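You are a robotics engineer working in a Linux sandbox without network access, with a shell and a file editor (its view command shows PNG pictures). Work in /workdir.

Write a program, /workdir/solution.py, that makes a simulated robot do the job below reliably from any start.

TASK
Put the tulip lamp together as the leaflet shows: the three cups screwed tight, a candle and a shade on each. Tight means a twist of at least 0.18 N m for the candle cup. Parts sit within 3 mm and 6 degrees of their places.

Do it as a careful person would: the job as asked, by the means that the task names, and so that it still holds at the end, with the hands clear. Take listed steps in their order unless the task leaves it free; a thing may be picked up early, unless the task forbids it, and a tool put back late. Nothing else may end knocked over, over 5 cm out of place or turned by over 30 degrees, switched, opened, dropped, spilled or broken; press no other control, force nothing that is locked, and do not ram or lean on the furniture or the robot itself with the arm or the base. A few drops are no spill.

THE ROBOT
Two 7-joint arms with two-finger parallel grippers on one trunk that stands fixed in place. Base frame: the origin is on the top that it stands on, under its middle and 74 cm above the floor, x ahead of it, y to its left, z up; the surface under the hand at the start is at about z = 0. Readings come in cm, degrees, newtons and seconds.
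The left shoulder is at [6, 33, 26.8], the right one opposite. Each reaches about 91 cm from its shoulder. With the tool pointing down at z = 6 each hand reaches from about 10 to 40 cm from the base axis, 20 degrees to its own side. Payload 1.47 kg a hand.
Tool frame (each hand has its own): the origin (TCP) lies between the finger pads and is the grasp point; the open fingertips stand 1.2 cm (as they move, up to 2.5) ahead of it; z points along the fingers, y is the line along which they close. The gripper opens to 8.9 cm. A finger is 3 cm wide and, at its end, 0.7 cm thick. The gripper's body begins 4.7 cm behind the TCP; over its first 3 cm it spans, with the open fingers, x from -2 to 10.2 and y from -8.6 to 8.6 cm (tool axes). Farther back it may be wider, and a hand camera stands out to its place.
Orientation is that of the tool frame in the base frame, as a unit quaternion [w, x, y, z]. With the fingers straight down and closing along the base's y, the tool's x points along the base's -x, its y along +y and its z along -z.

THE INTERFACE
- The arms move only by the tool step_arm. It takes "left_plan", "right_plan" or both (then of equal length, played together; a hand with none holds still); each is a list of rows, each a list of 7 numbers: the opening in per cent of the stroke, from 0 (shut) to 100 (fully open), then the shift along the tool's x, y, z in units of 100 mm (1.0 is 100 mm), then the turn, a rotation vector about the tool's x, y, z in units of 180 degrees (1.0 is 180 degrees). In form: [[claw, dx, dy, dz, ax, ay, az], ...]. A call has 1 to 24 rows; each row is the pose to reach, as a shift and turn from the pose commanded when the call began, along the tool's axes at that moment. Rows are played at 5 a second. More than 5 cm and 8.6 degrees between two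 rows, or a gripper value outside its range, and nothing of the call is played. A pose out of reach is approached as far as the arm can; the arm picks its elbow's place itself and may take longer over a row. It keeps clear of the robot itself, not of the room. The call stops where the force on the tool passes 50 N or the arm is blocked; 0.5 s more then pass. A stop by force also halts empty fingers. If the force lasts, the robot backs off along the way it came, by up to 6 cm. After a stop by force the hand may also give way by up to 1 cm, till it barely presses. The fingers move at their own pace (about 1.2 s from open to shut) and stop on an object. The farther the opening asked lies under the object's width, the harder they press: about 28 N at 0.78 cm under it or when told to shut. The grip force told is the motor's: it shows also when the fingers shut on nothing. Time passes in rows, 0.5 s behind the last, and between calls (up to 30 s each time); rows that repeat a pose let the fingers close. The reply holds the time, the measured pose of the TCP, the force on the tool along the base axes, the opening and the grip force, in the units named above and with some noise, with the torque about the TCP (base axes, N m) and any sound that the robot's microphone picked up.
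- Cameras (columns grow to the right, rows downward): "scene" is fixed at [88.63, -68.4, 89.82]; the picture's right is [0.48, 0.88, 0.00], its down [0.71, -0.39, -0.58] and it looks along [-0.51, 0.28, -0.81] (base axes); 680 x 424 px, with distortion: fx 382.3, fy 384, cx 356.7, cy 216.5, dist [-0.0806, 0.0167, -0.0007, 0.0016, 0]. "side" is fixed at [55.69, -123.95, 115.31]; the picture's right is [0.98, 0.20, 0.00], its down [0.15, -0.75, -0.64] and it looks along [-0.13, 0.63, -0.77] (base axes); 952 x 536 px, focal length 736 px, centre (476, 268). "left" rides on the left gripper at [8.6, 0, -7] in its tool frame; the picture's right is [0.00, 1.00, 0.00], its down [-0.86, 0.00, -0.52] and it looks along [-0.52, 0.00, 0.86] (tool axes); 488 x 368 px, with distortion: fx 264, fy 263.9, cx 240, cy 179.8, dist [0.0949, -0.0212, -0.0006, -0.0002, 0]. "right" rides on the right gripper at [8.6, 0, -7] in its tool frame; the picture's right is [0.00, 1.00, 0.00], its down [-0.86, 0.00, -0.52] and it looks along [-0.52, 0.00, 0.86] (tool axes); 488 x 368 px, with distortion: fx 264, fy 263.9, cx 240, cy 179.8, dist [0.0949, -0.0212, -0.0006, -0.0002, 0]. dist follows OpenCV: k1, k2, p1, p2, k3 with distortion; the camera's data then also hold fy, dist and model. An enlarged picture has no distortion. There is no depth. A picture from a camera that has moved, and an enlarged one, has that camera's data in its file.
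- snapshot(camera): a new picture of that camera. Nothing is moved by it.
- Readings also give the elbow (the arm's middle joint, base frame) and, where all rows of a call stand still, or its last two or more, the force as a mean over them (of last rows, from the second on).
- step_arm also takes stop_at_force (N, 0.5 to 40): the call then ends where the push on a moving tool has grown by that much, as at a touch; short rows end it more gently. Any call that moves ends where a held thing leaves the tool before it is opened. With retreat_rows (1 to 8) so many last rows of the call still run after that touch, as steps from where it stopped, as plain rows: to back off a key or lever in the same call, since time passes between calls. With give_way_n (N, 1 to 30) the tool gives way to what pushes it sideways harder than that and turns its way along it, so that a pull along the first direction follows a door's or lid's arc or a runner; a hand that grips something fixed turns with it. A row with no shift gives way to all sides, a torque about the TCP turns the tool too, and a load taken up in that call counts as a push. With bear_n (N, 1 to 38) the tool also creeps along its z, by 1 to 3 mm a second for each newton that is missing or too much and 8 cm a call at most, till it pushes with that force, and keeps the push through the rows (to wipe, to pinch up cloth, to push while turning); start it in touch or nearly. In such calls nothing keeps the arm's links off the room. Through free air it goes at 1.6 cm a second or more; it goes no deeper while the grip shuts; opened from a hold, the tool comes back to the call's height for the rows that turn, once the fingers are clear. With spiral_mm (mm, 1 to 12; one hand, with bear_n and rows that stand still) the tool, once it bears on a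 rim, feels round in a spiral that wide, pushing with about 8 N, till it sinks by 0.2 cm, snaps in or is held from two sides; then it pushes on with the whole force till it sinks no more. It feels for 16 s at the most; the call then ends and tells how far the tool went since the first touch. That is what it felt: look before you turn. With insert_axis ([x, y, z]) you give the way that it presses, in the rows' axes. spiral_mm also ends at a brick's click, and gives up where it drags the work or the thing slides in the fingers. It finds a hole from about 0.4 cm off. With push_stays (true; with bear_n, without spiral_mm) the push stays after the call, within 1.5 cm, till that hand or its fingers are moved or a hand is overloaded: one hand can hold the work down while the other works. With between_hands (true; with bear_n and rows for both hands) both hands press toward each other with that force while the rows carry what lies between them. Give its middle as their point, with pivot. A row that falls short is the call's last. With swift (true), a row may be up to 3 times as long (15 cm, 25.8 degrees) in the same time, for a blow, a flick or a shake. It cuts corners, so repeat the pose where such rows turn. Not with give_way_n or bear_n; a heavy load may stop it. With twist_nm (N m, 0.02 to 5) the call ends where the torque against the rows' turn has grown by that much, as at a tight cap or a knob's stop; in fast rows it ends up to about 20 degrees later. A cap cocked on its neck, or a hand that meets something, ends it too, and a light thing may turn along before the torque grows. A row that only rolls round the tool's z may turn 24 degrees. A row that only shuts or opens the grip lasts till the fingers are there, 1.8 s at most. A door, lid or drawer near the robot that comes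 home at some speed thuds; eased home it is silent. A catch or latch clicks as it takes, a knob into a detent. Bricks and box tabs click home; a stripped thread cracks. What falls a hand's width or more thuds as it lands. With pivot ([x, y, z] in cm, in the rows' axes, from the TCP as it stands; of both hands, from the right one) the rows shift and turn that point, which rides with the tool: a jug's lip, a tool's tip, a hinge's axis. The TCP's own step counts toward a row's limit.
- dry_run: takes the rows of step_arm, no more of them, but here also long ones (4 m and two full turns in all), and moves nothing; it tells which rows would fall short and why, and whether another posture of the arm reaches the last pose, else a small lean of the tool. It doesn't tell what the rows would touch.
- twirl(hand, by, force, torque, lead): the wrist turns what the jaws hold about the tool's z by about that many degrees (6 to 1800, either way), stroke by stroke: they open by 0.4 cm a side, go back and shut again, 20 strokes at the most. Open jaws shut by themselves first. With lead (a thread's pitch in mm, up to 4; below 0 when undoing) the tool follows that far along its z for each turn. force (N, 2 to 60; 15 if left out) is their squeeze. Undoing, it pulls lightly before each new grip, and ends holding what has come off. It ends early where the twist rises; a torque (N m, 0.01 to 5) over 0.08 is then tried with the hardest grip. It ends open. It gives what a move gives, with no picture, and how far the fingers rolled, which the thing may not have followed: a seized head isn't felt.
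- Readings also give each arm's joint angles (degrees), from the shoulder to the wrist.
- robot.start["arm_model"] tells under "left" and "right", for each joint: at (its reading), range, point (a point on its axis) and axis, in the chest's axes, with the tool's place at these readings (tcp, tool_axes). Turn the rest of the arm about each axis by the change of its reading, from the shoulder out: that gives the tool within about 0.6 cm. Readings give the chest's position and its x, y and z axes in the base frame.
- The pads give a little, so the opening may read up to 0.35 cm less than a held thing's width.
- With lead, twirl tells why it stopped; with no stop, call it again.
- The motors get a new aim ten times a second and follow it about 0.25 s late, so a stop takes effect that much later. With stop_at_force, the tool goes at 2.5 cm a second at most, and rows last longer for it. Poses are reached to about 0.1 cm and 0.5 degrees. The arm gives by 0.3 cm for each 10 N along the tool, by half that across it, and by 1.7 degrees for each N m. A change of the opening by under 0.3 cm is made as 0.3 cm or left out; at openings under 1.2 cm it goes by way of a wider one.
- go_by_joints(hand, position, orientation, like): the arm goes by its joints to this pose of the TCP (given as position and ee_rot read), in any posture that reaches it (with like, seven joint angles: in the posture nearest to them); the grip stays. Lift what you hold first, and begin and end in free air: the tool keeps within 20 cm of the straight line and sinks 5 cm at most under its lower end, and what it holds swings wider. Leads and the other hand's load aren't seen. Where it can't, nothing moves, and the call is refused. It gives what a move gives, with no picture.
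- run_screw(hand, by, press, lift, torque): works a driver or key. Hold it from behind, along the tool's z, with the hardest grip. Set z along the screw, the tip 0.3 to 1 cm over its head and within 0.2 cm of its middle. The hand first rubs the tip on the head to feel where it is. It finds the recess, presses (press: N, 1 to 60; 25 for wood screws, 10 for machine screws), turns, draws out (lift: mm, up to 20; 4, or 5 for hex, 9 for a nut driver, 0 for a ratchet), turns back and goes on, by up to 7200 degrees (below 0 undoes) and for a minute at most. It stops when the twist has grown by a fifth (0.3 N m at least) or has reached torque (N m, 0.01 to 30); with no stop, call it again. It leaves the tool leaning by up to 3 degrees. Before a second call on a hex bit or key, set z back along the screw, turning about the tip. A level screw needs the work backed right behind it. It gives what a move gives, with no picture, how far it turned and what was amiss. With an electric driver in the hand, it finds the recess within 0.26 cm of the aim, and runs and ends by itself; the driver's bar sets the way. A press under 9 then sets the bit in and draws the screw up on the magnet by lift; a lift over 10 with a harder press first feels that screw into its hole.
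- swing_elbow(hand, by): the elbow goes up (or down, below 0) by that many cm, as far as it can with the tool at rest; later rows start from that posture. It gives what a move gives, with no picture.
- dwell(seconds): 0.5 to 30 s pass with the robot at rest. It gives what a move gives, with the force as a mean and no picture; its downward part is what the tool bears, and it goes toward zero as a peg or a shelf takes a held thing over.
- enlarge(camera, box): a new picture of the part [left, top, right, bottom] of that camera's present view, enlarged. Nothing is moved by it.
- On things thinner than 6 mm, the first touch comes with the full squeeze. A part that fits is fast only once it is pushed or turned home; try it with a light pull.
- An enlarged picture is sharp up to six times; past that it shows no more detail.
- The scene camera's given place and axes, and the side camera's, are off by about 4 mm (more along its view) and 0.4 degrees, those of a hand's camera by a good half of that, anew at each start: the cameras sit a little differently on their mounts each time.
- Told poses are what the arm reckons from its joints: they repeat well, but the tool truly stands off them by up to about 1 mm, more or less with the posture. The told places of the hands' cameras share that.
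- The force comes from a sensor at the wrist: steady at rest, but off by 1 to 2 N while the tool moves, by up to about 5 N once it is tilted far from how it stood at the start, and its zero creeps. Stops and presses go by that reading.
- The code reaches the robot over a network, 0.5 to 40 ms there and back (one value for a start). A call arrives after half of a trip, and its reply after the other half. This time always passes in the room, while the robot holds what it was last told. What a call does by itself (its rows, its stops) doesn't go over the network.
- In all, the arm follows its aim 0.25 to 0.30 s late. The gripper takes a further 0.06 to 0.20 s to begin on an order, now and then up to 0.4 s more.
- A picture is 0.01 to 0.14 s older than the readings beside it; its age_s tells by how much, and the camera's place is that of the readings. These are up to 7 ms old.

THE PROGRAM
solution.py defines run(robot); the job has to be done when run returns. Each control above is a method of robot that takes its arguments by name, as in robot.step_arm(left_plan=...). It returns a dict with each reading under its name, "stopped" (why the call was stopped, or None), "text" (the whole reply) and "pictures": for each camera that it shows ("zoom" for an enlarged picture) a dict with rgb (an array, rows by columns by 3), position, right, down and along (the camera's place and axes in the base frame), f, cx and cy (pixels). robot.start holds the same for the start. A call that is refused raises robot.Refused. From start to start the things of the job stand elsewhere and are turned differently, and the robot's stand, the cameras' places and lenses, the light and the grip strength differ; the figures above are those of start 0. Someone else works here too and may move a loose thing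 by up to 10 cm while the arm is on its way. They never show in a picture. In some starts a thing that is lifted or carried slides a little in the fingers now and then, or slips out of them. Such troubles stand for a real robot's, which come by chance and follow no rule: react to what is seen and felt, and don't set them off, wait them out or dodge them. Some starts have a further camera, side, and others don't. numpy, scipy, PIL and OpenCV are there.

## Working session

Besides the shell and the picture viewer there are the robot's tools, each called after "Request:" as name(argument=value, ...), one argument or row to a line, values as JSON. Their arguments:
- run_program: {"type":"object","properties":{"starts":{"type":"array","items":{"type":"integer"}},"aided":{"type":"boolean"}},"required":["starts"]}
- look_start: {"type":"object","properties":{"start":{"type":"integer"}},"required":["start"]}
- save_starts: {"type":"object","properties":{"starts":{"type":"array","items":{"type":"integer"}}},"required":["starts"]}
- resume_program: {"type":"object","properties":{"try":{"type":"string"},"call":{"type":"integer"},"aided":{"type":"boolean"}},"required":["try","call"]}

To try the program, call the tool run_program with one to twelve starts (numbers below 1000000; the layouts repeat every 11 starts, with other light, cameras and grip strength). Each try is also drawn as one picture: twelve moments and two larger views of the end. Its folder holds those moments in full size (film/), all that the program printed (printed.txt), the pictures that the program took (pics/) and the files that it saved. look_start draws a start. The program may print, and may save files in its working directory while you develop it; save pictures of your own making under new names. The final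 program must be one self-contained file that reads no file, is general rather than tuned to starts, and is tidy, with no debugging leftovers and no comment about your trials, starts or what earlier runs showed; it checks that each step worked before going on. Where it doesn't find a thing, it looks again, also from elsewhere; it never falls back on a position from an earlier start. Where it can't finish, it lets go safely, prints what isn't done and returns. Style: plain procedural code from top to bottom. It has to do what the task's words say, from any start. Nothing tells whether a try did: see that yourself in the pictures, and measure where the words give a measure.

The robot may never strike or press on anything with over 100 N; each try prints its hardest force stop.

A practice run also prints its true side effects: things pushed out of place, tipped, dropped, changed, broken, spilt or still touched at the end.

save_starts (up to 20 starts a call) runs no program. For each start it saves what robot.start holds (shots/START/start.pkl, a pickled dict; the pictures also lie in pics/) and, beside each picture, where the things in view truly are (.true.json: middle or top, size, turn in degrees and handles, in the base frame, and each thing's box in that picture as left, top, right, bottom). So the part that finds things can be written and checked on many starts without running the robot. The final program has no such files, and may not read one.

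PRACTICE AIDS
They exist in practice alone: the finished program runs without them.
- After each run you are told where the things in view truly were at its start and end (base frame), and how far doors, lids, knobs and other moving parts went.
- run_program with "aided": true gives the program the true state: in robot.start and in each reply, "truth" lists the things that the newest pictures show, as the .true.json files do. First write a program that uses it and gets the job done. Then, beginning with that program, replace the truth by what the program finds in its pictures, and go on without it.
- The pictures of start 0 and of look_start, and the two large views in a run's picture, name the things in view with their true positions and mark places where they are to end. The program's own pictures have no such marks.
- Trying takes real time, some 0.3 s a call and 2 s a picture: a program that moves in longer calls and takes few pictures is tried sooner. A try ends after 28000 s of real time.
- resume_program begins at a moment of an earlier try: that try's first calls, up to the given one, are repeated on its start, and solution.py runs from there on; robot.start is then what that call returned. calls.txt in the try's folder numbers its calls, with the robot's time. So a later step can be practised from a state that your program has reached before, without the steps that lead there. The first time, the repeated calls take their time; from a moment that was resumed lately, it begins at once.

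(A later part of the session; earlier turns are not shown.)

```bash
cd /workdir; cat src/d_*.py src/e_*.py
```

```text
# ---------------------------------------------------------------- finding things

COUNT = dict(foot=1, block=1, stem=1, collar=1, branch=1, dish=3, cup=3, candle=3, shade=3)
GROUPS = (("red", ("shade", "stem")), ("yellow", ("foot",)), ("yellow", ("block",)), ("yellow", ("branch",)),
          ("yellow", ("cup", "collar")), ("pale", ("dish", "candle")))
SURE = 0.56
# The tilts, other than upright, at which a part can come to rest.
FALLEN = dict(stem=(180, 104, 84, 64), collar=(90,), branch=(90, -90), dish=(180,), cup=(180, 120, 90, 57), candle=(90,),
              shade=(180, 90, 76))
GIRTH = {"shade": (1.2, 5), "stem": (0.9, 3.2), "foot": (3, 8), "block": (1.4, 4), "branch": (0.7, 2.6),
         "cup": (1.0, 3.2), "collar": (0.7, 2.4), "dish": (0.9, 4.5), "candle": (0.45, 3.5)}


def robot_screens(camera):
    """Solids for what the robot itself hides from this camera."""
    solids = solids_of(world["fixtures"])
    for hand in ("left", "right"):
        p, R = tool_pose(hand)
        solids += finger_solids(p, R, float(read("opening", hand)))
        joints = forward(hand, read("joint angles", hand))[2][0]
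        solids.append(rod(7.0, joints[0], joints[3]))
        if hand != camera:
            solids += [rod(6.5, joints[3], joints[4]), rod(6.0, joints[4], p - 22 * R[:, 2]),
                       box((17, 16, 22), p + R @ [2.5, 0, -26], R)]
    return solids


def colours(view):
    """Masks for red, yellow and pale things and for printed paper, judged against the table's own grey."""
    if "colours" not in view:
        per_cm = view["f"] / view["p"][2]
        rgb = cv2.GaussianBlur(view["rgb"].astype(np.float32), (0, 0), 1.0) + 8
        light, tint = np.log(rgb.mean(2)), np.log(rgb[:, :, :2] / rgb[:, :, 1:])
        free = view["inside"] & ~grown(silhouette(view, view["screens"]), 3)
        strength = np.sqrt(view["tensor"][:, :, 0] + view["tensor"][:, :, 2])
        plain = free & grown(strength < 2.2 * view["grain"], -3) & (np.abs(tint).max(2) < 0.3)
        if plain.any():
            tint, light = tint - np.median(tint[plain], axis=0), light - np.percentile(light[plain], 40)
        red = (tint[:, :, 0] > 0.3) & (tint[:, :, 0] > 1.3 * tint[:, :, 1])
        yellow = (tint[:, :, 1] > 0.15) & (tint.sum(2) > 0.33) & ~red
        white = (light > 0.25) & (np.abs(tint).max(2) < 0.2)
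        pale = ((strength > 4 * view["grain"]) | white) & free & ~grown(red | yellow, 4)
        pale = grown(grown(pale, 0.6 * per_cm), -0.6 * per_cm)
        pale &= ~grown(grown(pale, -4.5 * per_cm), 4.8 * per_cm)
        paper = grown(grown(white & free, 3 * per_cm), -3 * per_cm)
        paper &= grown(paper & grown(red | yellow, -2) & ~grown(~paper, 0.5 * per_cm), 9 * per_cm)
        view["colours"] = dict(free=free, red=red & free, yellow=yellow & free, paper=paper & free, pale=pale & free)
    return view["colours"]


def resting(kind, centre, yaw=0.0, tilt=0.0):
    """A thing at rest on the table with its middle over centre."""
    t = thing(kind, np.zeros(3), turn(Z, yaw) @ turn(X, tilt))
    lowest = min(hull_rings(s)[..., 2].min() for s in solids_of([t]))
    return dict(t, p=(centre - middle(t)) * [1, 1, 0] - lowest * Z)


def upright(t):
    return t["R"][2, 2] > 0.97


def has_direction(t):
    return t["kind"] in ("block", "branch", "leaflet") or abs(t["R"][2, 2]) < 0.97


def settle(views, things, others, reach=0.6, turning=4.0):
    """Fits things that stand on the table to the views, from a guess that may be off by about so much."""
    turning *= has_direction(things[0])
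    turns = np.unique(turning * np.linspace(-1, 1, 7))
    things = search(views, things, level_twists(reach, max(reach / 8, 0.2), turns), others)
    return refine(views, things, freedom([X, Y], [turning * Z]), others)


def support(views, things, others):
    """Over all views: how well the things' edges show, and how many whole sights of them that comes from."""
    match, share = np.array([edge_match(view, things, others) for view in views]).T
    return (match * share).sum() / max(share.sum(), 1e-6), share.sum()


def patch_near(view, pixels, start, kind):
    """The middle and the direction of the patch of pixels that a thing of this kind at start would cover."""
    height = min(height_of(kind), 2 * radius_of(kind), 2.0 if kind == "foot" else 9) / 2
    span = {"branch": 11, "block": 9, "foot": 7}.get(kind, 0.65 * np.hypot(height_of(kind), 2 * radius_of(kind)))
    window = span * view["f"] / np.linalg.norm(point_at(view, start, height) - view["p"])
    for _ in range(3):
        near = pixels[np.linalg.norm(pixels - start, axis=1) < window]
        start = near.mean(0) if len(near) else start
    axis = np.linalg.eigh((near - start).T @ (near - start))[1][:, 1]
    return start, azimuth(point_at(view, start + axis, height) - point_at(view, start, height))


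def guesses(view, pixels, start, kind, fallen):
    pixel, direction = patch_near(view, pixels, start, kind)
    for tilt in FALLEN.get(kind, ()) if fallen else (0,):
        if kind in ("branch", "block") or tilt in (0, 180):
            yaws = [direction]
        else:
            yaws = direction + 90 + np.arange(0, 360, 180 if kind == "candle" else 45)
        for yaw in yaws:
            height = 1.0 if kind == "foot" else middle(resting(kind, np.zeros(3), yaw, tilt))[2]
            yield resting(kind, point_at(view, pixel, height), yaw, tilt)


def overlaps(t, others):
    own = part_balls(t["kind"])[:, :3] @ t["R"].T + t["p"] if t["kind"] in COUNT and t["kind"] not in ("foot", "block") else middle(t)[None]
    solids = solids_of([o for o in others if o["kind"] != "leaflet"] + world["fixtures"])
    return any(distance_to(solid, own).min() < -0.1 for solid in solids)


def judge(view, views, guess, colour, others):
    """Fits a guess; returns the fitted thing and its merit, which is positive only for a sure find."""
    slim = guess["kind"] in ("branch", "block", "candle")
    t = settle([view], [guess], others, 2.4 if colour == "pale" else 1.6, 9 if slim else 21)[0]
    match, share = edge_match(view, [t], others)
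    if match < 0.5 or share < 0.45:
        return t, -1
    t = settle(views, [t], others, 0.6)[0] if len(views) > 1 else t
    t["match"], sights = support(views, [t], others)
    if t["match"] < 0.72 and any(p["kind"] == t["kind"] and np.linalg.norm(p["p"] - t["p"]) < 1 for p in world["phantoms"]):
        return t, -1
    masks = colours(view)
    body = silhouette(view, solids_of([t])) & masks["free"]
    own = ~(masks["red"] | masks["yellow"]) if colour == "pale" else masks[colour]
    if not body.any() or own[body].mean() < (0.85 if colour == "pale" else 0.35) or sights < 0.6:
        return t, -1
    size = np.sqrt(body.sum()) * np.linalg.norm(t["p"] - view["p"]) / view["f"]
    return t, (t["match"] - SURE) * size * min(sights, 2.5)


def patches(view, colour, known):
    """Patches of this colour that no known thing explains: thickest pixel, half width in cm, and pixels."""
    per_cm = view["f"] / view["p"][2]
    mask = colours(view)[colour] & ~grown(silhouette(view, solids_of(known, BULK_SEEN)), 0.35 * per_cm)
    mask = grown(grown(mask, 0.8 * per_cm), -0.8 * per_cm) & grown(view["inside"], -2)
    labels, depth = cv2.connectedComponents(mask.astype(np.uint8))[1], thickness(mask)
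    for _ in range(20):
        row, column = np.unravel_index(depth.argmax(), depth.shape)
        start, width = np.array([column, row], float), depth[row, column]
        if width < 0.4 * per_cm:
            return
        spot = point_at(view, start, 1.5)
        if within_room(spot):
            pixels = np.argwhere(labels == labels[row, column])[:, ::-1].astype(float)
            yield start, width * ((spot - view["p"]) @ view["R"][:, 2]) / view["f"], pixels
        cv2.circle(depth, (int(column), int(row)), int(2 * width + 1.0 * per_cm), 0, -1)


def find_group(views, colour, kinds, known, fallen):
    """Things of these kinds that the views show besides the known ones, the surest first."""
    candidates = []
    for view in views:
        certain = [t for _, t in candidates if t["match"] > 0.75 and t["kind"] == kinds[0]]
        for start, girth, pixels in patches(view, colour, known + certain):
            for kind in [k for k in kinds if GIRTH[k][0] < girth < GIRTH[k][1]]:
                for guess in guesses(view, pixels, start, kind, fallen):
                    t, merit = judge(view, views, guess, colour, known + certain)
                    if merit > 0:
                        candidates.append((merit, t))
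    found = []
    for _, t in sorted(candidates, key=lambda candidate: -candidate[0]):
        if not overlaps(t, known + found) and not any(overlaps(other, [t]) for other in found):
            found.append(t)
    return found


def within_room(spot):
    near = min(level_distance(spot, arm_base(hand)) for hand in ("left", "right")) < 92
    return near and (not world["wall"] or spot @ world["wall"][0] < world["wall"][1])


def find_leaflet(views):
    """The leaflet is the white, leaning board with grey table round it."""
    grid = np.stack(np.meshgrid(np.arange(-30, 130), np.arange(-90, 90)), -1).astype(float)
    board = SHAPES["leaflet"][0]
    front = [board["p"] + board["R"] @ [x, 0, z] for x in np.linspace(-19.5, 19.5, 9) for z in (1.5, 8, 15, 22, 28)]
    around = [np.array([x, -11.5, 0]) for x in np.linspace(-20, 20, 15)]
    around += [board["p"] + board["R"] @ [x, 0, z] for x in (-23, 23) for z in np.linspace(1.5, 28, 9)]
    layers = {}
    for height in {round(point[2], 1) for point in front + around}:
        points = np.dstack([grid, np.full(grid.shape[:2], height)])
        votes = [sample(colours(v)["paper"] * 2.0 - colours(v)["free"], project(v, points)) for v in views]
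        layers[height] = np.sum(votes, 0).astype(np.float32)
    candidates = []
    for yaw in range(0, 360, 4):
        total = 0
        for points, weight in ((front, 1.0), (around, -1.0)):
            for point in points:
                x, y, _ = turn(Z, yaw) @ point
                total = total + weight * np.roll(layers[round(point[2], 1)], (-round(y), -round(x)), (0, 1))
        candidates.append((total.max(), thing("leaflet", [*grid.reshape(-1, 2)[total.argmax()], 0], turn(Z, yaw))))
    fitted = [settle(views, [t], [], 2.0)[0] for _, t in sorted(candidates, key=lambda c: -c[0])[:12:2]]
    best = max(fitted, key=lambda t: np.prod(support(views, [t], [])))
    return best if support(views, [best], [])[0] > 0.4 else None


def find_all(views, known, missing, elsewhere=()):
    """New things in the views: the missing numbers of each kind, and upright ones of kinds thought to be elsewhere."""
    found = []
    for fallen in (False, True):
        for colour, kinds in GROUPS:
            short = {kind: missing.get(kind, 0) - sum(t["kind"] == kind for t in found) for kind in kinds}
            kinds = [k for k in kinds if (short[k] > 0 and k in FALLEN if fallen else short[k] > 0 or k in elsewhere)]
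            for t in find_group(views, colour, kinds, known + found, fallen) if kinds else ():
                if short[t["kind"]] > 0 or t["kind"] in elsewhere and not fallen and t["match"] > 0.68:
                    found.append(t)
                    short[t["kind"]] -= 1
    return found
# ---------------------------------------------------------------- the arms

HANDS = ("left", "right")
STROKE = 8.89
TRAVEL_MARGIN = 2.0
TRAVEL_HEIGHT = 10.0


def call(name, **arguments):
    """Runs a control that moves, and keeps its readings."""
    world["reading"] = getattr(world["robot"], name)(**arguments)
    return world["reading"]


def read(name, hand=None):
    return np.array(world["reading"][f"{hand or world['hand']}_{name}"], float)


def tool_pose(hand=None):
    return read("position", hand), Rotation.from_quat(np.roll(read("ee_rot", hand), -1)).as_matrix()


def idle_hand(hand=None):
    return "left" if (hand or world["hand"]) == "right" else "right"


def arm_base(hand=None):
    return (np.array(world["model"][hand or world["hand"]]["point"][0]) + world["chest"]) * [1, 1, 0]


def forward(hand, q):
    """For rows of joint angles: the tool's pose, and a point and the axis of each joint."""
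    model = world["model"][hand]
    q = np.atleast_2d(q)
    R, shift = np.tile(np.eye(3), (len(q), 1, 1)), np.tile(world["chest"], (len(q), 1))
    points, axes = [], []
    for i in range(7):
        axis, point = unit(np.array(model["axis"][i])), np.array(model["point"][i])
        points.append(R @ point + shift)
        axes.append(R @ axis)
        R = R @ Rotation.from_rotvec(np.radians(q[:, i:i + 1] - model["at"][i]) * axis).as_matrix()
        shift = points[-1] - R @ point
    return R @ model["tcp"] + shift, R @ np.array(model["tool_axes"]).T, np.stack(points, 1), np.stack(axes, 1)


def postures(hand, p, R):
    """Joint angles with the elbow upright for these poses, and whether each is within the joints' ranges."""
    model = world["model"][hand]
    p, R = np.atleast_2d(p), R.reshape(-1, 3, 3)
    sense = np.sign(model["axis"][0][2])
    bearing = azimuth(p - 25 * R[:, :, 2] - arm_base(hand))
    q = np.tile([0.0, -15, 0, 120, 0, 70, 0], (len(p), 1))
    q[:, 0] = sense * bearing
    q[:, 6] = wrap(sense * (bearing - azimuth(np.cross(R[:, :, 1], -Z))))
    free = [0, 1, 3, 4, 5, 6]
    for _ in range(25):
        at, axes_now, points, axes = forward(hand, q)
        error = np.hstack([p - at, 20 * Rotation.from_matrix(R @ axes_now.transpose(0, 2, 1)).as_rotvec()])
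        J = np.concatenate([np.cross(axes, at[:, None] - points), 20 * axes], 2)[:, free]
        step = np.degrees(np.linalg.solve(J @ J.transpose(0, 2, 1) + np.eye(6), J @ error[:, :, None])[:, :, 0])
        q[:, free] += step * np.minimum(1, 20 / (np.abs(step).max(1, keepdims=True) + 1e-9))
    q[:, 6] = wrap(q[:, 6])
    low, high = np.array(model["range"]).T
    inside = ((q > low + 3) & (q < high - 3)).all(1) & (q[:, 3] > 35) & (q[:, 5] > 3)
    return q, inside & (np.linalg.norm(error, axis=1) < 0.1)


def hand_balls(opening):
    """Balls (x, y, z, radius) that cover the hand, in the tool frame; the first twelve are the fingers."""
    y, tip = opening / 2, fingertip(opening)
    balls = [(x, s * (y + 0.45), tip - 0.5, 0.65) for s in (-1, 1) for x in (-1, 1)]
    balls += [(x, s * (y + 0.7), tip - z, 0.95) for s in (-1, 1) for x in (-0.7, 0.7) for z in (1.7, 3.2)]
    for s in (-1, 1):
        balls += [(0, s * (y + 1.0), tip - 4.8, 1.5), (0, s * (y + 2.8), tip - 6.5, 1.7),
                  (0, s * (y + 2.8), tip - 8.2, 1.7), (0, s * 3, -7, 2.7), (0, s * 2, -10.5, 3.5)]
    balls += [(0, 0, -7, 2.7), (-4, 0, -9.6, 2.7), (8.9, 0, -7.9, 2.9), (5.5, 0, -10.5, 1.6)]
    balls += [(0, 0, -z, 4.8) for z in (14, 18, 22, 25)]
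    return np.array(balls)


def arm_balls(points):
    """Balls (N, 6, 4) round the wrist, the forearm and the upper arm."""
    shoulder, elbow, wrist = points[:, 0], points[:, 3], points[:, 4]
    centres = [wrist, (2 * wrist + elbow) / 3, (wrist + 2 * elbow) / 3, elbow, (elbow + shoulder) / 2, shoulder]
    radii = np.tile([6.5, 7, 8, 9, 9, 8], (len(points), 1))
    return np.concatenate([np.stack(centres, 1), radii[:, :, None]], 2)


def body_balls(hand, q, opening):
    p, R, points, _ = forward(hand, q)
    balls = hand_balls(opening)
    placed = p[:, None] + balls[:, :3] @ R.transpose(0, 2, 1)
    placed = np.concatenate([placed, np.tile(balls[None, :, 3:], (len(p), 1, 1))], 2)
    return np.concatenate([placed, arm_balls(points)], 1)


def part_balls(kind):
    """Balls (x, y, z, radius) that cover a part, in its own frame."""
    if kind == "branch":
        return np.array([(x, 0, 1.7, 2.3) for x in np.linspace(-8.5, 8.5, 7)])
    radius, height = radius_of(kind), height_of(kind)
    if height < radius:
        return np.array([(*(heading(a)[:2] * (radius - 0.8)), height / 2, 1.1) for a in range(0, 360, 40)])
    return np.array([(0, 0, z, radius * 1.1) for z in np.linspace(radius * 0.6, height - radius * 0.6, 5)])


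def room_things():
    return world["fixtures"] + world["furniture"] + world["lamp"] + world["loose"]


def clearance(hand, q, opening, held=None, ignore=None):
    """For rows of joint angles: the least distance of the arm, and of what it holds, from everything else."""
    balls = body_balls(hand, q, opening)
    gaps = [(balls[:, 12:, 2] - balls[:, 12:, 3]).min(1)]
    if held:
        p, R, _, _ = forward(hand, q)
        own = part_balls(held["kind"])
        placed = p[:, None] + (own[:, :3] @ held["R"].T + held["p"]) @ R.transpose(0, 2, 1)
        balls = np.concatenate([np.concatenate([placed, np.tile(own[None, :, 3:], (len(p), 1, 1))], 2), balls], 1)
    moving = balls[:, :-2]
    for solid in solids_of([t for t in room_things() if t is not ignore], BULK):
        gaps.append((distance_to(solid, moving[..., :3]) - moving[..., 3]).min(1))
    others = body_balls(idle_hand(hand), read("joint angles", idle_hand(hand)), STROKE)[0, 12:]
    apart = np.linalg.norm(moving[:, :, None, :3] - others[:, :3], axis=-1) - moving[:, :, None, 3] - others[:, 3]
    gaps.append(apart.min((1, 2)) - 3.5)
    if world["wall"]:
        normal, offset = world["wall"]
        gaps.append((offset - moving[..., :3] @ normal - moving[..., 3]).min(1))
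    return np.min(gaps, 0)


def rows_to(p, R, step=4.0, hand=None):
    """Rows for a straight move from where the tool is; the last ones are shorter."""
    hand = hand or world["hand"]
    start, axes = tool_pose(hand)
    shift, rotation = (p - start) @ axes, Rotation.from_matrix(axes.T @ R).as_rotvec()
    count = int(np.clip(np.ceil(max(np.linalg.norm(shift) / step, np.linalg.norm(rotation) / 0.12)), 1, 24))
    return [[world["claw"][hand]] + [float(v) for v in np.r_[shift / 10, rotation / np.pi] * (i + 1) / count]
            for i in range(count)]


def go(p, R=None, step=4.0, hand=None, **options):
    """A straight move; returns why it stopped, if it did."""
    hand = hand or world["hand"]
    R = tool_pose(hand)[1] if R is None else R
    return call("step_arm", **{hand + "_plan": rows_to(p, R, step, hand)}, **options)["stopped"]


def set_opening(width):
    world["claw"][world["hand"]] = float(np.clip(100 * width / STROKE, 0, 100))
    call("step_arm", **{world["hand"] + "_plan": [[world["claw"][world["hand"]], 0, 0, 0, 0, 0, 0]]})


def raised_postures(hand, q):
    """Postures with the tool upright and high above the table, near the bearing at which q has the tool."""
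    p, base = forward(hand, q)[0][0], arm_base(hand)
    bearing, reach = azimuth(p - base), np.clip(level_distance(p, base), 22, 60)
    spots = [base + r * heading(bearing) + height * Z for r in (reach, 17, 24, 36, 48) for height in (20, 28, 36, 44)]
    raised, inside = postures(hand, np.array(spots), np.array([tool_down(bearing)] * len(spots)))
    raised[:, 6] = q[6]
    return list(raised[inside])


def find_route(hand, goal):
    """Postures from the present one to goal whose way is clear, or None."""
    start, opening = read("joint angles", hand), float(read("opening", hand))
    held = world["held"] if hand == world["hand"] else None
    ends = np.array([start, goal])
    end_points, end_gaps = forward(hand, ends)[0], clearance(hand, ends, opening, held)
    hang = held["p"][2] if held else 2.5

    def clear(a, b):
        q = np.linspace(a, b, int(np.abs(b - a).max() / 3) + 3)
        points = forward(hand, q)[0]
        from_ends = np.linalg.norm(points[:, None] - end_points, axis=2)
        lowest = np.minimum(TRAVEL_HEIGHT + hang, (end_points[:, 2] - 1 + 0.4 * from_ends).min(1))
        needed = np.minimum(TRAVEL_MARGIN, (end_gaps - 0.4 + 0.2 * from_ends).min(1))
        return (points[:, 2] >= lowest).all() and (clearance(hand, q, opening, held) >= needed).all()

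    if end_gaps[1] < 0:
        return None
    if clear(start, goal):
        return [start, goal]
    vias = raised_postures(hand, start) + raised_postures(hand, goal)
    ups, downs = [q for q in vias if clear(start, q)], [q for q in vias if clear(q, goal)]
    routes = [[start, a, goal] if a is b else [start, a, b, goal] for a in ups for b in downs]
    routes.sort(key=lambda route: (np.linalg.norm(np.diff(route, axis=0)[:, :6], axis=1) + 15).sum())
    return next((route for route in routes if len(route) == 3 or clear(route[1], route[2])), None)


def hop(hand, q, p, R):
    """One move by the joints, or a straight one where the arm finds no way; returns whether it got there."""
    for attempt in range(5):
        try:
            stopped = call("go_by_joints", hand=hand, position=p.tolist(), like=q.tolist(),
                           orientation=np.roll(Rotation.from_matrix(R).as_quat(), 1).tolist())["stopped"]
            break
        except world["robot"].Refused as refusal:
            stopped = refusal
            debug("refused", None, [], [], attempt, tool_pose(hand)[0].round(1), p.round(1), refusal)
            if attempt == 0 and go(p, R, 3.0, hand):
                break
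    if stopped:
        note("a move was not finished:", stopped)
    return not stopped


def travel(p, R, hand=None):
    """Takes the tool to this pose by a clear way; returns whether it got there."""
    hand = hand or world["hand"]
    goal, inside = postures(hand, p, R)
    if np.abs(goal[0] - read("joint angles", hand)).max() < 0.3:
        return True
    route = find_route(hand, goal[0]) if inside[0] else None
    if route is None:
        return False
    longest = 35 if world["held"] else 70
    hops = []
    for a, b in zip(route, route[1:]):
        count = int(np.abs((b - a) * [1, 1, 1, 1, 0.5, 1, 0.4]).max() / longest) + 1
        hops += list(np.linspace(a, b, count + 1)[1:])
    poses = [[value[0] for value in forward(hand, q)[:2]] for q in hops[:-1]] + [(p, R)]
    return all(hop(hand, q, *pose) for q, pose in zip(hops, poses))


def note(*words):
    print(f"{world['reading']['time']:7.1f} s ", *words)
```

```bash
cd /workdir; cat src/f_*.py
```

```text
# ---------------------------------------------------------------- looking round

PARK = (0, 17, 42, 8)
NEAR_SURVEY = [(10, 27, 35, 10), (-20, 30, 38, 45), (-45, 26, 35, 10), (-90, 24, 35, 15)]
FAR_SURVEY = [(-72, 44, 35, 22), (-28, 44, 35, 15), (2, 58, 35, 25), (30, 52, 35, 25)]
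SECOND_SURVEY = [(-105, 36, 38, 25), (-85, 52, 36, 35), (-55, 56, 36, 30), (-45, 38, 30, 25), (-12, 42, 32, 30),
                 (15, 64, 34, 45), (42, 40, 32, 25), (70, 24, 36, 15), (-10, 18, 30, -5)]


def polar_pose(hand, bearing, reach, height, lean):
    """A pose by bearing (outwards counts as positive) and reach from the arm's base."""
    bearing *= 1 if hand == "left" else -1
    return arm_base(hand) + reach * heading(bearing) + height * Z, tool_down(bearing, lean)


def picture_size(camera):
    return np.array(world["start"]["pictures"][camera]["rgb"].shape[1::-1])


def enlarged(camera, low, high):
    """The part of the camera's view between two corners, given as shares of its size.

    A hand's camera is placed by the tool's pose, so that what it measures is in the arm's own reckoning."""
    size = picture_size(camera)
    box = [int(v) for v in np.r_[low * size, high * size]]
    shot = world["robot"].enlarge(camera=camera, box=box)["pictures"]["zoom"]
    if camera in HANDS:
        p, R = tool_pose(camera)
        shot = dict(shot, position=p + R @ world["lens"][camera]["p"])
    return shot


def wide_view(camera, tiled=True):
    if tiled:
        corners = np.array([(0, 0), (0.46, 0), (0, 0.46), (0.46, 0.46)])
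        shot = stitched([enlarged(camera, corner, corner + 0.54) for corner in corners])
    else:
        shot = enlarged(camera, np.zeros(2), np.ones(2))
    return view_of(shot, camera, robot_screens(camera))


def close_view(centre, radius):
    """An enlarged picture of a ball, by the working hand's camera."""
    hand = world["hand"]
    (p, R), lens = tool_pose(), world["lens"][hand]
    eye = dict(lens, p=p + R @ lens["p"], R=R @ lens["R"])
    size = picture_size(hand)
    half = np.clip(1.25 * radius * eye["f"] / np.linalg.norm(centre - eye["p"]) / size[1], 1 / 12, 0.5)
    spot = np.clip(project(eye, centre) / size, half, 1 - half)
    return view_of(enlarged(hand, spot - half, spot + half), hand, robot_screens(hand))


def lens_of(hand):
    """The hand's camera in its tool frame."""
    shot, (p, R) = world["start"]["pictures"][hand], tool_pose(hand)
    return dict(p=(shot["position"] - p) @ R, R=R.T @ np.column_stack([shot["right"], shot["down"], shot["along"]]),
                f=shot["f"], centre=np.array([shot["cx"], shot["cy"]]))


def rest():
    call("dwell", seconds=0.5)


def size_of(t):
    return 10.0 if t["kind"] == "branch" else np.hypot(height_of(t["kind"]) / 2, radius_of(t["kind"]))


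def held_things():
    """What the hand holds, in the base frame."""
    if not world["held"]:
        return []
    p, R = tool_pose()
    return [thing(world["held"]["kind"], p + R @ world["held"]["p"], R @ world["held"]["R"])]


def known_things(without=None):
    return [t for t in world["furniture"] + world["lamp"] + world["loose"] if t is not without] + held_things()


def forget(t):
    world["loose"] = [other for other in world["loose"] if other is not t]


def disprove(t):
    """Forgets a thing that the pictures don't show, and notes that its place may be a misleading one."""
    note("there is no", t["kind"], "at", middle(t)[:2].round(1))
    world["phantoms"].append(t)
    forget(t)


def missing_things():
    known = [t for t in known_things() if not t.get("doubted")]
    return {kind: count - sum(t["kind"] == kind for t in known) for kind, count in COUNT.items() if kind != "foot"}


def update_map(views):
    """Brings the list of loose things into line with the views."""
    unseen = []
    for t in world["loose"]:
        others = known_things(t)
        if support(views, [t], others)[1] < 0.6:
            unseen.append(t)
            continue
        fitted = settle(views, [t], others)[0]
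        match = support(views, [fitted], others)[0]
        if match > SURE:
            t.update(fitted)
        elif match < 0.42:
            disprove(t)
    missing = missing_things()
    for t in find_all(views, known_things(), missing, [t["kind"] for t in unseen]):
        missing[t["kind"]] -= 1
        earlier = [old for old in unseen if old["kind"] == t["kind"] and level_distance(old["p"], t["p"]) < 12]
        if missing[t["kind"]] < 0 and earlier:
            forget(earlier[0])
        world["loose"].append(t)


def survey_views(poses):
    views = []
    for pose in poses:
        if travel(*polar_pose(world["hand"], *pose)):
            rest()
            views.append(wide_view(world["hand"]))
    return views


def complete_map():
    """Looks from further places for as long as things are missing."""
    if max(missing_things().values()) > 0:
        update_map([wide_view(idle_hand())])
    for pose in SECOND_SURVEY:
        if max(missing_things().values()) > 0:
            views = survey_views([pose])
            if views:
                update_map(views)
    lacking = {kind: count for kind, count in missing_things().items() if count > 0}
    if lacking:
        note("not found:", lacking)


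def poses_over(spot, swings):
    """Survey poses from which the camera has this spot well in view."""
    offset = spot - arm_base()
    bearing = azimuth(offset) * (1 if world["hand"] == "left" else -1)
    return [(bearing + swing, np.clip(np.linalg.norm(offset[:2]) - 4, 20, 60), 37, 22) for swing in swings]


def look_for_lost(near):
    """Looks for lost parts, first round this place, then all over the table."""
    for poses in (poses_over(near, (-15, 15)), NEAR_SURVEY + FAR_SURVEY):
        views = survey_views(poses)
        if views:
            update_map(views)
        if max(missing_things().values()) <= 0:
            return
    complete_map()


def measure_foot(views):
    """Looks at the foot from four sides and measures its place, its key's direction and the camera's mount.

    Returns whether the pictures agree; they don't where the foot has been moved meanwhile."""
    lamp, mount, disc_views, key_views = world["lamp"], dict(world["mount"]), [], []
    spot = lamp[0]["p"]
    for yaw, height in ((-135, 24), (-45, 17), (45, 24), (135, 17)):
        if travel(spot + height * Z, tool_down(azimuth(spot - arm_base()) + yaw)):
            rest()
            disc_views.append(close_view(spot + Z, 6.3))
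            key_views.append(close_view(spot + 11 * Z, 2.6))
    if len(disc_views) < 2:
        return False
    foot, *parts = calibrate(views + disc_views, lamp)
    key_views = [mounted(view) for view in key_views]
    others = [thing("pin", foot["p"])] + parts
    keys = [thing("key", foot["p"], turn(Z, yaw)) for yaw in range(0, 180, 5)]
    key = max(keys, key=lambda k: support(key_views, [k], others)[0])
    foot, *parts = calibrate(views + disc_views + key_views, [dict(key, kind="foot")] + parts)
    key = refine(key_views, [dict(foot, kind="key")], freedom([], [5 * Z]), others, foot["p"], (0.1, 0.08, 0.05, 0.05))[0]
    debug("foot", disc_views[-1], [dict(key, kind="foot")], [], foot["p"][:2].round(2), "key along", round(azimuth(key["R"][:, 0]), 1), "mount", (world["mount"][world["hand"]] * [10, 10, 10, 57, 57, 57]).round(2), "match", support(key_views, [key], others)[0], [round(edge_match(view, [foot] + parts)[0], 2) for view in disc_views])
    if min(edge_match(view, [foot] + parts)[0] for view in disc_views) < 0.5:
        world["mount"] = mount
        return False
    world["lamp"] = [dict(key, kind="foot")] + parts
    return True


def find_foot(views):
    """Finds the bare foot in the views and measures it; returns whether that worked."""
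    for some in [views] + [[view] for view in views[::-1]]:
        feet = find_all(some, world["furniture"], dict(foot=1))
        if feet:
            world["lamp"] = calibrate(some, feet)
            return measure_foot(some)
    return False


def choose_hand():
    """Draws both arms in and picks the one nearer to the parts; returns whether any were seen."""
    for hand in HANDS:
        p, R = tool_pose(hand)
        go(p * [1, 1, 0] + max(p[2], 37) * Z, R, hand=hand)
    for bearing in (0, -35):
        for hand in HANDS * 2:
            travel(*polar_pose(hand, bearing, *PARK[1:]), hand=hand)
        rest()
        views = [wide_view(camera) for camera in (*HANDS, "scene")]
        seen = [t for view in views for t in find_all([view], [], {}, ("foot", "block", "shade"))]
        spots = [t["p"] for t in seen if t["kind"] == "foot"] or [t["p"] for t in seen]
        if spots:
            world["hand"] = min(HANDS, key=lambda h: level_distance(arm_base(h), np.array(spots)).mean())
            return True
    return False


def map_room():
    """Finds the leaflet, the foot and the parts; returns whether the work can begin."""
    if not choose_hand():
        return False
    views = survey_views(NEAR_SURVEY)
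    leaflet = find_leaflet(views)
    if leaflet is None:
        views += survey_views([(bearing, 22, 40, 50) for bearing in (-60, -20, 20)])
        leaflet = find_leaflet(views)
    if leaflet is not None:
        world["furniture"] = [leaflet]
        world["wall"] = leaflet["R"][:, 1], leaflet["p"] @ leaflet["R"][:, 1] + 16
    views += survey_views(FAR_SURVEY)
    if not find_foot(views):
        views = survey_views(NEAR_SURVEY + FAR_SURVEY + SECOND_SURVEY[2:7])
        if not find_foot(views):
            return False
    views = [mounted(view) for view in views]
    world["furniture"] = [settle(views, [t], [], 1.5)[0] for t in world["furniture"]]
    update_map(views)
    complete_map()
    world["table"] = cv2.convexHull(np.array([t["p"][:2] for t in room_things()], np.float32))
    return True
```

```bash
cd /workdir; cat src/g_*.py
```

```text
# ---------------------------------------------------------------- picking up

# For a part that stands upright and is taken from above: the fingertips' height on it, and its width there.
STRAIGHT_GRIP = dict(stem=(4.35, 2.85), collar=(0.25, 3.4), branch=(0.8, 2.7), dish=(0.25, 5.45), cup=(1.45, 4.15),
                     candle=(4.0, 1.9), shade=(4.3, 5.55))
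# For any other grip: the height on the part where the pads meet it, and its width there.
WAIST_GRIP = dict(stem=(2.1, 4.25), collar=(0.6, 3.4), branch=(2.2, 2.7), dish=(0.8, 5.45), cup=(1.9, 4.15),
                  candle=(3.8, 1.9), shade=(4.2, 5.6))
# A branch on its side is pinched at the top rim of its hub with the pads' edges, which then stay clear of its arms.
HUB_RIM_GRIP = (4.42, 2.95)
# Flat parts fall upright by themselves when they are let go at this tilt.
TOPPLES = dict(dish=85, collar=50)
# Parts that stand on their heads are first laid down, at this tilt.
ON_ITS_SIDE = dict(stem=104, cup=90, shade=90)
LEANS = ((0,), (-8, 8, -16, 16), (-24, 24, -30, 32, -35), (42, 52, 60))
LEAN_RANGE = (-35, 64)
SQUEEZE = 0.95


def lies(part):
    return abs(part["R"][2, 2]) < 0.97


def skew_of(part, yaw):
    """For a part that lies: how far, from -90 to 90, its axis is turned from running along the pads."""
    return wrap(2 * (azimuth(part["R"][:, 2]) - yaw)) / 2 if lies(part) else 0.0


def span(kind, skew):
    """The opening that a lying part needs between pads that are askew to it."""
    angle, width = np.radians(abs(skew)), WAIST_GRIP[kind][1]
    return min((width + 3.1 * np.sin(angle)) / (np.cos(angle) + 1e-6), width * np.cos(angle) + height_of(kind) * np.sin(angle))


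def grasp_pose(part, yaw, lean):
    """The tool's pose for taking the part, and the part's width between the pads."""
    kind, R, skew = part["kind"], tool_down(yaw, lean), skew_of(part, yaw)
    if lean == 0 and upright(part):
        height, width = STRAIGHT_GRIP[kind]
        return part["p"] + (height + fingertip(width)) * Z, R, width
    if abs(skew) > 5:
        height, width = height_of(kind) / 2, span(kind, skew)
    else:
        height, width = HUB_RIM_GRIP if kind == "branch" and lies(part) else WAIST_GRIP[kind]
    contact, tip = part["p"] + height * part["R"][:, 2], fingertip(min(width, WAIST_GRIP[kind][1]))
    towards_low_corner = -np.clip(lean / 16, -1, 1) * (contact[2] < 1.3)
    p = contact - R @ [towards_low_corner, 0, tip - 0.9]
    lowest = min((p + R @ [x, 0, tip])[2] for x in (-1.5, 1.5))
    return p + max(0, 0.22 - lowest) * Z, R, width


def standoff(part, lean):
    """How far back along the fingers the hand waits and looks before it takes the part."""
    top = middle(part)[2] * 2
    return 7.0 if lean > 35 else max(7.0, top / 2 + 4.5)


def grasp_choices(part, leans, askew):
    """Pairs of yaw and lean: square to the part, or askew, which serves only to carry a lying part elsewhere."""
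    axis = azimuth(part["R"][:, 2])
    if not lies(part) and askew:
        yaws = []
    elif not lies(part):
        radial = azimuth(part["p"] - arm_base()) + np.arange(-165, 166, 15)
        yaws = azimuth(part["R"][:, 0]) + np.array([0, 180]) if part["kind"] == "branch" else radial
    elif part["kind"] == "branch":
        yaws, leans = ([axis - 90, axis + 90], leans) if askew else ([axis], [lean for lean in leans if lean in (0, -8)])
    else:
        yaws = [axis + turned for turned in range(0, 360, 18) if (turned % 180 > 0) == askew]
    return [(yaw, lean) for yaw in yaws for lean in leans
            if not any(lean == tried and abs(wrap(yaw - near)) < spread for tried, near, spread in part.get("failed", ()))]


def righting(part, yaw, lean):
    """The lean at which to put the part down again, and how many degrees from upright it then comes to rest."""
    kind, axis = part["kind"], part["R"][:, 2]
    tilt = np.degrees(np.arctan2(axis @ heading(yaw), axis[2]))
    senses = (1, -1) if abs(tilt) > 170 else (np.sign(tilt),)
    rests = (0, ON_ITS_SIDE[kind]) if kind in ON_ITS_SIDE and abs(tilt) > 110 else (0,)
    slack = dict(branch=28, candle=5).get(kind, 12)
    for left in rests if abs(skew_of(part, yaw)) < 5 else ():
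        for sense in senses:
            new = lean + sense * max(0, abs(tilt) - max(left, TOPPLES.get(kind, 0)))
            if LEAN_RANGE[0] - slack < new < LEAN_RANGE[1] + slack:
                return np.clip(new, *LEAN_RANGE), left
    return lean, angle_between(axis, Z)


def rate_grasps(part, choices, least_room=0.15):
    """For choices of (yaw, lean): grasps that the arm can reach and approach, with the room that each has."""
    if not choices:
        return []
    hand, grasps, poses = world["hand"], [], []
    for yaw, lean in choices:
        p, R, width = grasp_pose(part, yaw, lean)
        back = standoff(part, lean)
        grasps.append(dict(part=part, yaw=yaw, lean=lean, p=p, R=R, width=width, back=back))
        poses += [(p - share * back * R[:, 2], R) for share in (0, 0.25, 0.5, 0.75, 1)]
    q, inside = postures(hand, np.array([p for p, _ in poses]), np.array([R for _, R in poses]))
    rated = []
    for grasp, q_way, ok in zip(grasps, q.reshape(-1, 5, 7), inside.reshape(-1, 5).all(1)):
        if not ok or np.abs(np.diff(q_way, axis=0)).max() > 30 or grasp["width"] + 1.1 > STROKE:
            continue
        for spare in (1.1,) if part["kind"] == "branch" and lies(part) else (2.0, 1.1):
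            opening = min(grasp["width"] + spare, STROKE)
            gaps = clearance(hand, q_way, opening, ignore=part)
            room = min(gaps.min(), gaps[-1] - 0.5)
            if room > (0.6 if spare > 1.5 else least_room):
                worth = min(room, 2.0) + 0.5 * spare - 0.004 * abs(q_way[0, 6]) - 0.02 * abs(grasp["lean"])
                rated.append(dict(grasp, opening=opening, worth=worth))
                break
    return rated


def best_grasp(parts, askew_too=True):
    """The best grasp on any of the parts: from straight above if possible, else one that brings it nearer to that."""
    found = []
    for askew, leans in [(askew, leans) for askew in (False, True)[:1 + askew_too] for leans in LEANS]:
        if any(grasp["left"] == 0 or askew for grasp in found):
            break
        for part in parts:
            for grasp in rate_grasps(part, grasp_choices(part, leans, askew)):
                put_lean, left = righting(part, grasp["yaw"], grasp["lean"])
                found.append(dict(grasp, put_lean=put_lean, left=left, direct=grasp["lean"] == 0 and upright(part)))
    return max(found, key=lambda grasp: grasp["worth"] - grasp["left"] + 3 * upright(grasp["part"]), default=None)


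def other_rests(part):
    """The ways in which a part might rest where this one is thought to."""
    for tilt in (0, *FALLEN[part["kind"]]):
        yaws = [azimuth(part["R"][:, 0])] if part["kind"] == "branch" or tilt in (0, 180) else range(0, 360, 30)
        yield from (resting(part["kind"], middle(part), yaw, tilt) for yaw in yaws)


def confirm(part, reach, doubt=False):
    """Refits a loose part in a close picture; returns whether it is there, and rests as was thought.

    In doubt, the other ways of resting are compared unless the picture fits this one very well."""
    view, others = close_view(middle(part), size_of(part) + reach), known_things(part)
    fitted = settle([view], [part], others, reach)[0]
    match, share = edge_match(view, [fitted], others)
    debug("confirm", view, [fitted], others, match, share, (fitted["p"] - part["p"]).round(2), "tilt", round(angle_between(part["R"][:, 2], Z)))
    if doubt and not part.get("proven") and (match < 0.75 or part["kind"] in ("stem", "dish") or not upright(part)):
        rivals = [settle([view], [t], others, 1.0, 15)[0] for t in other_rests(part)]
        rival = max(rivals, key=lambda t: edge_match(view, [t], others)[0])
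        part["proven"] = True
        debug("rival", view, [rival], others, edge_match(view, [rival], others)[0], "tilt", round(angle_between(rival["R"][:, 2], Z)))
        if edge_match(view, [rival], others)[0] > max(match + 0.06, SURE):
            part.update(p=rival["p"], R=rival["R"])
            return False
    if match < 0.45 or share < 0.25:
        disprove(part)
        return False
    part.update(p=fitted["p"], R=fitted["R"])
    return True


def regrasp(grasp):
    """The same grasp on the part where it is now known to be, or None if that has no room."""
    part, yaw = grasp["part"], grasp["yaw"]
    yaws = [other for askew in (False, True) for other, _ in grasp_choices(dict(part, failed=()), [0], askew)]
    yaw = min(yaws, key=lambda other: abs(wrap(other - yaw))) if has_direction(part) else yaw
    rated = rate_grasps(part, [(yaw, grasp["lean"])], -0.2)
    return dict(grasp, **rated[0]) if rated else None


def holds(width):
    return abs(float(read("opening")) - width) < 0.55 and float(read("finger_force")) > 8


def reach_in(grasp):
    """Lowers the open hand round the part; returns whether it got there.

    The arm keeps its distance from its own column, so there the fingers take the part a little further out."""
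    outwards = unit((grasp["p"] - arm_base()) * [1, 1, 0])
    for shift in (0.0, 0.35, 0.6, 0.85):
        p = grasp["p"] + shift * outwards
        go(p - (grasp["back"] - 1) * grasp["R"][:, 2], grasp["R"], 2.0)
        if go(p, grasp["R"], 0.5, stop_at_force=6):
            return False
        if np.linalg.norm(tool_pose()[0] - p) < 0.2:
            return True
    return False


def close_on(part, width):
    """Shuts the fingers on the part, which they may turn square to them; returns whether they hold it."""
    p, R = tool_pose()
    skew = skew_of(part, azimuth(np.cross(R[:, 1], -Z)))
    endings = {0.0: width}
    if abs(skew) > 10:
        endings = {ending - skew: span(part["kind"], ending) for ending in np.sign(skew) * np.arange(0, 91, 10)}
    set_opening(min(endings.values()) - SQUEEZE)
    swing = min(endings, key=lambda ending: abs(endings[ending] - 0.1 - float(read("opening"))) + 0.002 * abs(ending))
    if not holds(endings[swing]):
        return False
    forget(part)
    (p, R), part = tool_pose(), moved([part], np.r_[0, 0, 0, np.radians(swing) * Z], middle(part))[0]
    world["held"] = dict(thing(part["kind"], (part["p"] - p) @ R, R.T @ part["R"]), width=endings[swing])
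    world["held"]["p"][1] -= middle(world["held"])[1]
    return True


def pick(grasp):
    """Takes the part; returns whether the hand has it."""
    part = grasp["part"]

    def give_up(why, back=0.0, spread=20):
        note("could not take the", part["kind"] + ":", why)
        part.setdefault("failed", []).append((grasp["lean"], grasp["yaw"], spread))
        if back:
            set_opening(grasp["opening"])
            go(grasp["p"] - back * grasp["R"][:, 2], grasp["R"], 2.0)
        return False

    set_opening(grasp["opening"])
    if not travel(grasp["p"] - grasp["back"] * grasp["R"][:, 2], grasp["R"]):
        return give_up("no way there", spread=120)
    rest()
    update_map([wide_view(world["hand"], tiled=False)])
    if not any(t is part for t in world["loose"]) or not confirm(part, 0.8, doubt=True):
        return False
    fresh = regrasp(grasp)
    if fresh is None:
        return give_up("no room for the hand")
    if abs(fresh["opening"] - grasp["opening"]) > 0.1:
        set_opening(fresh["opening"])
    grasp = fresh
    if not reach_in(grasp):
        return give_up("the fingers did not get down to it", grasp["back"])
    seen_at = middle(part)
    if not confirm(part, 0.5):
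        return give_up("it is not between the fingers", grasp["back"])
    if level_distance(middle(part), seen_at) > 0.12:
        go(tool_pose()[0] + (middle(part) - seen_at) * [1, 1, 0], grasp["R"], 0.3, stop_at_force=6)
    if not close_on(part, grasp["width"]):
        return give_up(f"the opening reads {read('opening')}", grasp["back"])
    p, R = tool_pose()
    go(p - grasp["back"] * R[:, 2], R, 1.5)
    return still_held()


def still_held():
    """Checks the grip; where the part has gone, opens the hand and notes the place."""
    if world["held"] and not holds(world["held"]["width"]):
        note("the", world["held"]["kind"], "has slipped out")
        world.update(held=None, lost_near=tool_pose()[0])
        set_opening(STROKE)
    return world["held"] is not None


def measure_held():
    """Refits the held part in the hand; returns whether the picture shows it there."""
    before = held_things()
    p, R = tool_pose()
    x, y, z = R.T
    view = close_view(middle(before[0]), min(size_of(before[0]) + 0.8, 9))
    ways = freedom([0.15 * x, 0.06 * y, 0.025 * z], [0.3 * x, 1.0 * y] + [1.0 * z] * (before[0]["kind"] == "branch"))
    pads = p + (fingertip(world["held"]["width"]) - 0.7) * z
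    nudges = np.array([np.r_[a * x + b * y, 0, 0, 0] for a in np.linspace(-0.5, 0.5, 21) for b in np.linspace(-0.15, 0.15, 7)])
    fitted = refine([view], search([view], before, nudges), ways, pivot=pads, reaches=(0.15, 0.1, 0.08, 0.08))
    slides = np.array([np.r_[a * x + b * z, np.radians(c) * y] for a in np.linspace(-1.5, 1.5, 31)
                       for b in np.linspace(-0.6, 1.8, 17) for c in range(-28, 29, 4)])
    slid = before
    for scale in (1.0, 0.4, 0.15):
        slid = search([view], slid, slides * scale, pivot=pads)
    for _ in range(2):
        slid = refine([view], slid, ways * 5, pivot=pads)
    match, slid_match = edge_match(view, fitted)[0], edge_match(view, slid)[0]
    debug("held", view, fitted, [], match, slid_match, world["held"]["p"].round(2), *[(((t[0]["p"] - p) @ R).round(2), np.degrees(Rotation.from_matrix(t[0]["R"] @ before[0]["R"].T).as_rotvec() @ R).round(1)) for t in (fitted, slid)])
    if slid_match > match + 0.035:
        fitted, match = slid, slid_match
    if match > 0.45:
        world["held"].update(p=(fitted[0]["p"] - p) @ R, R=R.T @ fitted[0]["R"])
    return match > 0.45


def free_spots(kind):
    """Places on the table within easy reach, those with much room and near the hand first."""
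    base, here = arm_base(), tool_pose()[0]
    spots = np.array([base + reach * heading(a) for reach in range(28, 62, 4) for a in range(-180, 180, 6)])
    spots = spots[[cv2.pointPolygonTest(world["table"], (float(x), float(y)), True) > 0 for x, y, _ in spots]]
    room = np.min([distance_to(solid, spots + 1.0 * Z) for solid in solids_of(room_things(), BULK)], 0)
    for centre, radius in ((world["lamp"][0]["p"], 12), (np.zeros(3), 10), (arm_base(idle_hand()), 16), (here, -2)):
        room = np.minimum(room, level_distance(spots, centre) - radius)
    worth = np.minimum(room, 14 if kind == "branch" else 9) - 0.04 * level_distance(spots, here)
    return spots[np.argsort(-worth)][:80]


def set_down_pose(spot, yaw, lean):
    """The tool's pose in which the held part touches the table over this spot, or is as near as the hand allows."""
    held, R = world["held"], tool_down(yaw, lean)
    part, balls = thing(held["kind"], R @ held["p"], R @ held["R"]), hand_balls(held["width"])[12:]
    lowest = min(*(hull_rings(s)[..., 2].min() for s in solids_of([part])), (balls[:, :3] @ R[2] - balls[:, 3]).min() - 0.6,
                 *(R[2] @ [x, 0, fingertip(held["width"])] - 0.2 for x in (-1.5, 1.5)))
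    return spot - middle(part) * [1, 1, 0] - lowest * Z, R


def released(p, R):
    """The held part as it comes to rest when it is let go with the tool in this pose."""
    held = world["held"]
    part = thing(held["kind"], p + R @ held["p"], R @ held["R"])
    tilt, yaw = angle_between(part["R"][:, 2], Z), azimuth(part["R"][:, 2]) + 90
    rests = FALLEN[part["kind"]] if tilt > TOPPLES.get(part["kind"], 20) + 15 else (0,)
    tilt = min(rests, key=lambda other: abs(other - tilt) + 30 * (other == 180))
    if part["kind"] == "branch" and tilt == 0:
        yaw = azimuth(part["R"][:, 0])
    return resting(part["kind"], middle(part), yaw, tilt)


def set_down_room(p, R, opening):
    """The room for bringing the held part down to this pose and for drawing the open hand back."""
    way = np.array([p, p + 3 * Z, p + 6 * Z, p - 3.5 * R[:, 2], p - 7 * R[:, 2]])
    q, inside = postures(world["hand"], way, np.array([R] * 5))
    if not inside.all():
        return -1.0
    return min(clearance(world["hand"], q, opening).min(), clearance(world["hand"], q[:3], opening, world["held"]).min())


def set_down_choices(lean, opening):
    """Spots and yaws with room for the held part; first those where it can be taken up in a better way."""
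    others = []
    for spot in free_spots(world["held"]["kind"]):
        for swing in (0, -30, 30, -60, 60, -90, 90, -135, 135):
            yaw = azimuth(spot - arm_base()) + swing
            p, R = set_down_pose(spot, yaw, lean)
            if set_down_room(p, R, opening) > 0.3:
                part = released(p, R)
                grasp = best_grasp([part], askew_too=False)
                if grasp and grasp["worth"] > 1.0 and (grasp["direct"] or grasp["left"] < angle_between(part["R"][:, 2], Z) - 5):
                    yield spot, yaw
                else:
                    others.append((spot, yaw))
    yield from others


def put_down(lean):
    """Sets the held part on a free spot with the tool at this lean, and lets go."""
    if not still_held():
        return
    held = world["held"]
    opening = min(held["width"] + 1.4, STROKE)
    for spot, yaw in set_down_choices(lean, opening):
        p, R = set_down_pose(spot, yaw, lean)
        arrived = travel(p + 6 * Z, R)
        if not still_held():
            return
        if not arrived:
            continue
        rest()
        measure_held()
        update_map([wide_view(world["hand"], tiled=False)])
        axis = R @ held["R"][:, 2]
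        tilt = np.degrees(np.arctan2(axis @ heading(yaw), axis[2])) * (axis[2] > 0.85)
        p, R = set_down_pose(spot, yaw, np.clip(lean + tilt, *LEAN_RANGE))
        if set_down_room(p, R, opening) < 0:
            continue
        go(p + 1.0 * Z, R, 1.5, stop_at_force=8)
        go(p - 0.15 * Z, R, 0.12, stop_at_force=3)
        if still_held():
            world["loose"].append(released(*tool_pose()))
            world["held"] = None
            set_opening(opening)
            go(tool_pose()[0] - 7 * R[:, 2], R, 1.5)
        return
    note("there is no free spot for the", held["kind"])


def in_the_way(parts):
    """Loose parts that stand close to any of these."""
    return [t for t in world["loose"] if t["kind"] in STRAIGHT_GRIP and t["kind"] != parts[0]["kind"]
            and min(level_distance(middle(t), middle(part)) for part in parts) < size_of(t) + 9]


def fetch(kind):
    """Gets a part of this kind into the hand, upright and held from above; returns whether it did."""
    searches = 0
    for _ in range(24):
        if world["held"]:
            return False
        if world["lost_near"] is not None:
            look_for_lost(world["lost_near"])
            world["lost_near"] = None
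        parts = [t for t in world["loose"] if t["kind"] == kind]
        grasp = best_grasp(parts)
        if grasp is None and searches:
            grasp = best_grasp(in_the_way(parts)) if parts else None
            for part in parts:
                part["failed"] = []
        if grasp is None:
            searches += 1
            if searches > 2:
                return False
            for part in parts:
                part["doubted"] = True
            world["lost_near"] = (parts or world["lamp"])[0]["p"]
            continue
        note("taking the", grasp["part"]["kind"], "at", middle(grasp["part"]).round(1), "lean", grasp["lean"])
        if pick(grasp):
            if grasp["direct"] and grasp["part"]["kind"] == kind:
                return True
            put_down(grasp["put_lean"])
        elif max(missing_things().values()) > 0 and world["lost_near"] is None:
            world["lost_near"] = grasp["p"]
    return False
```

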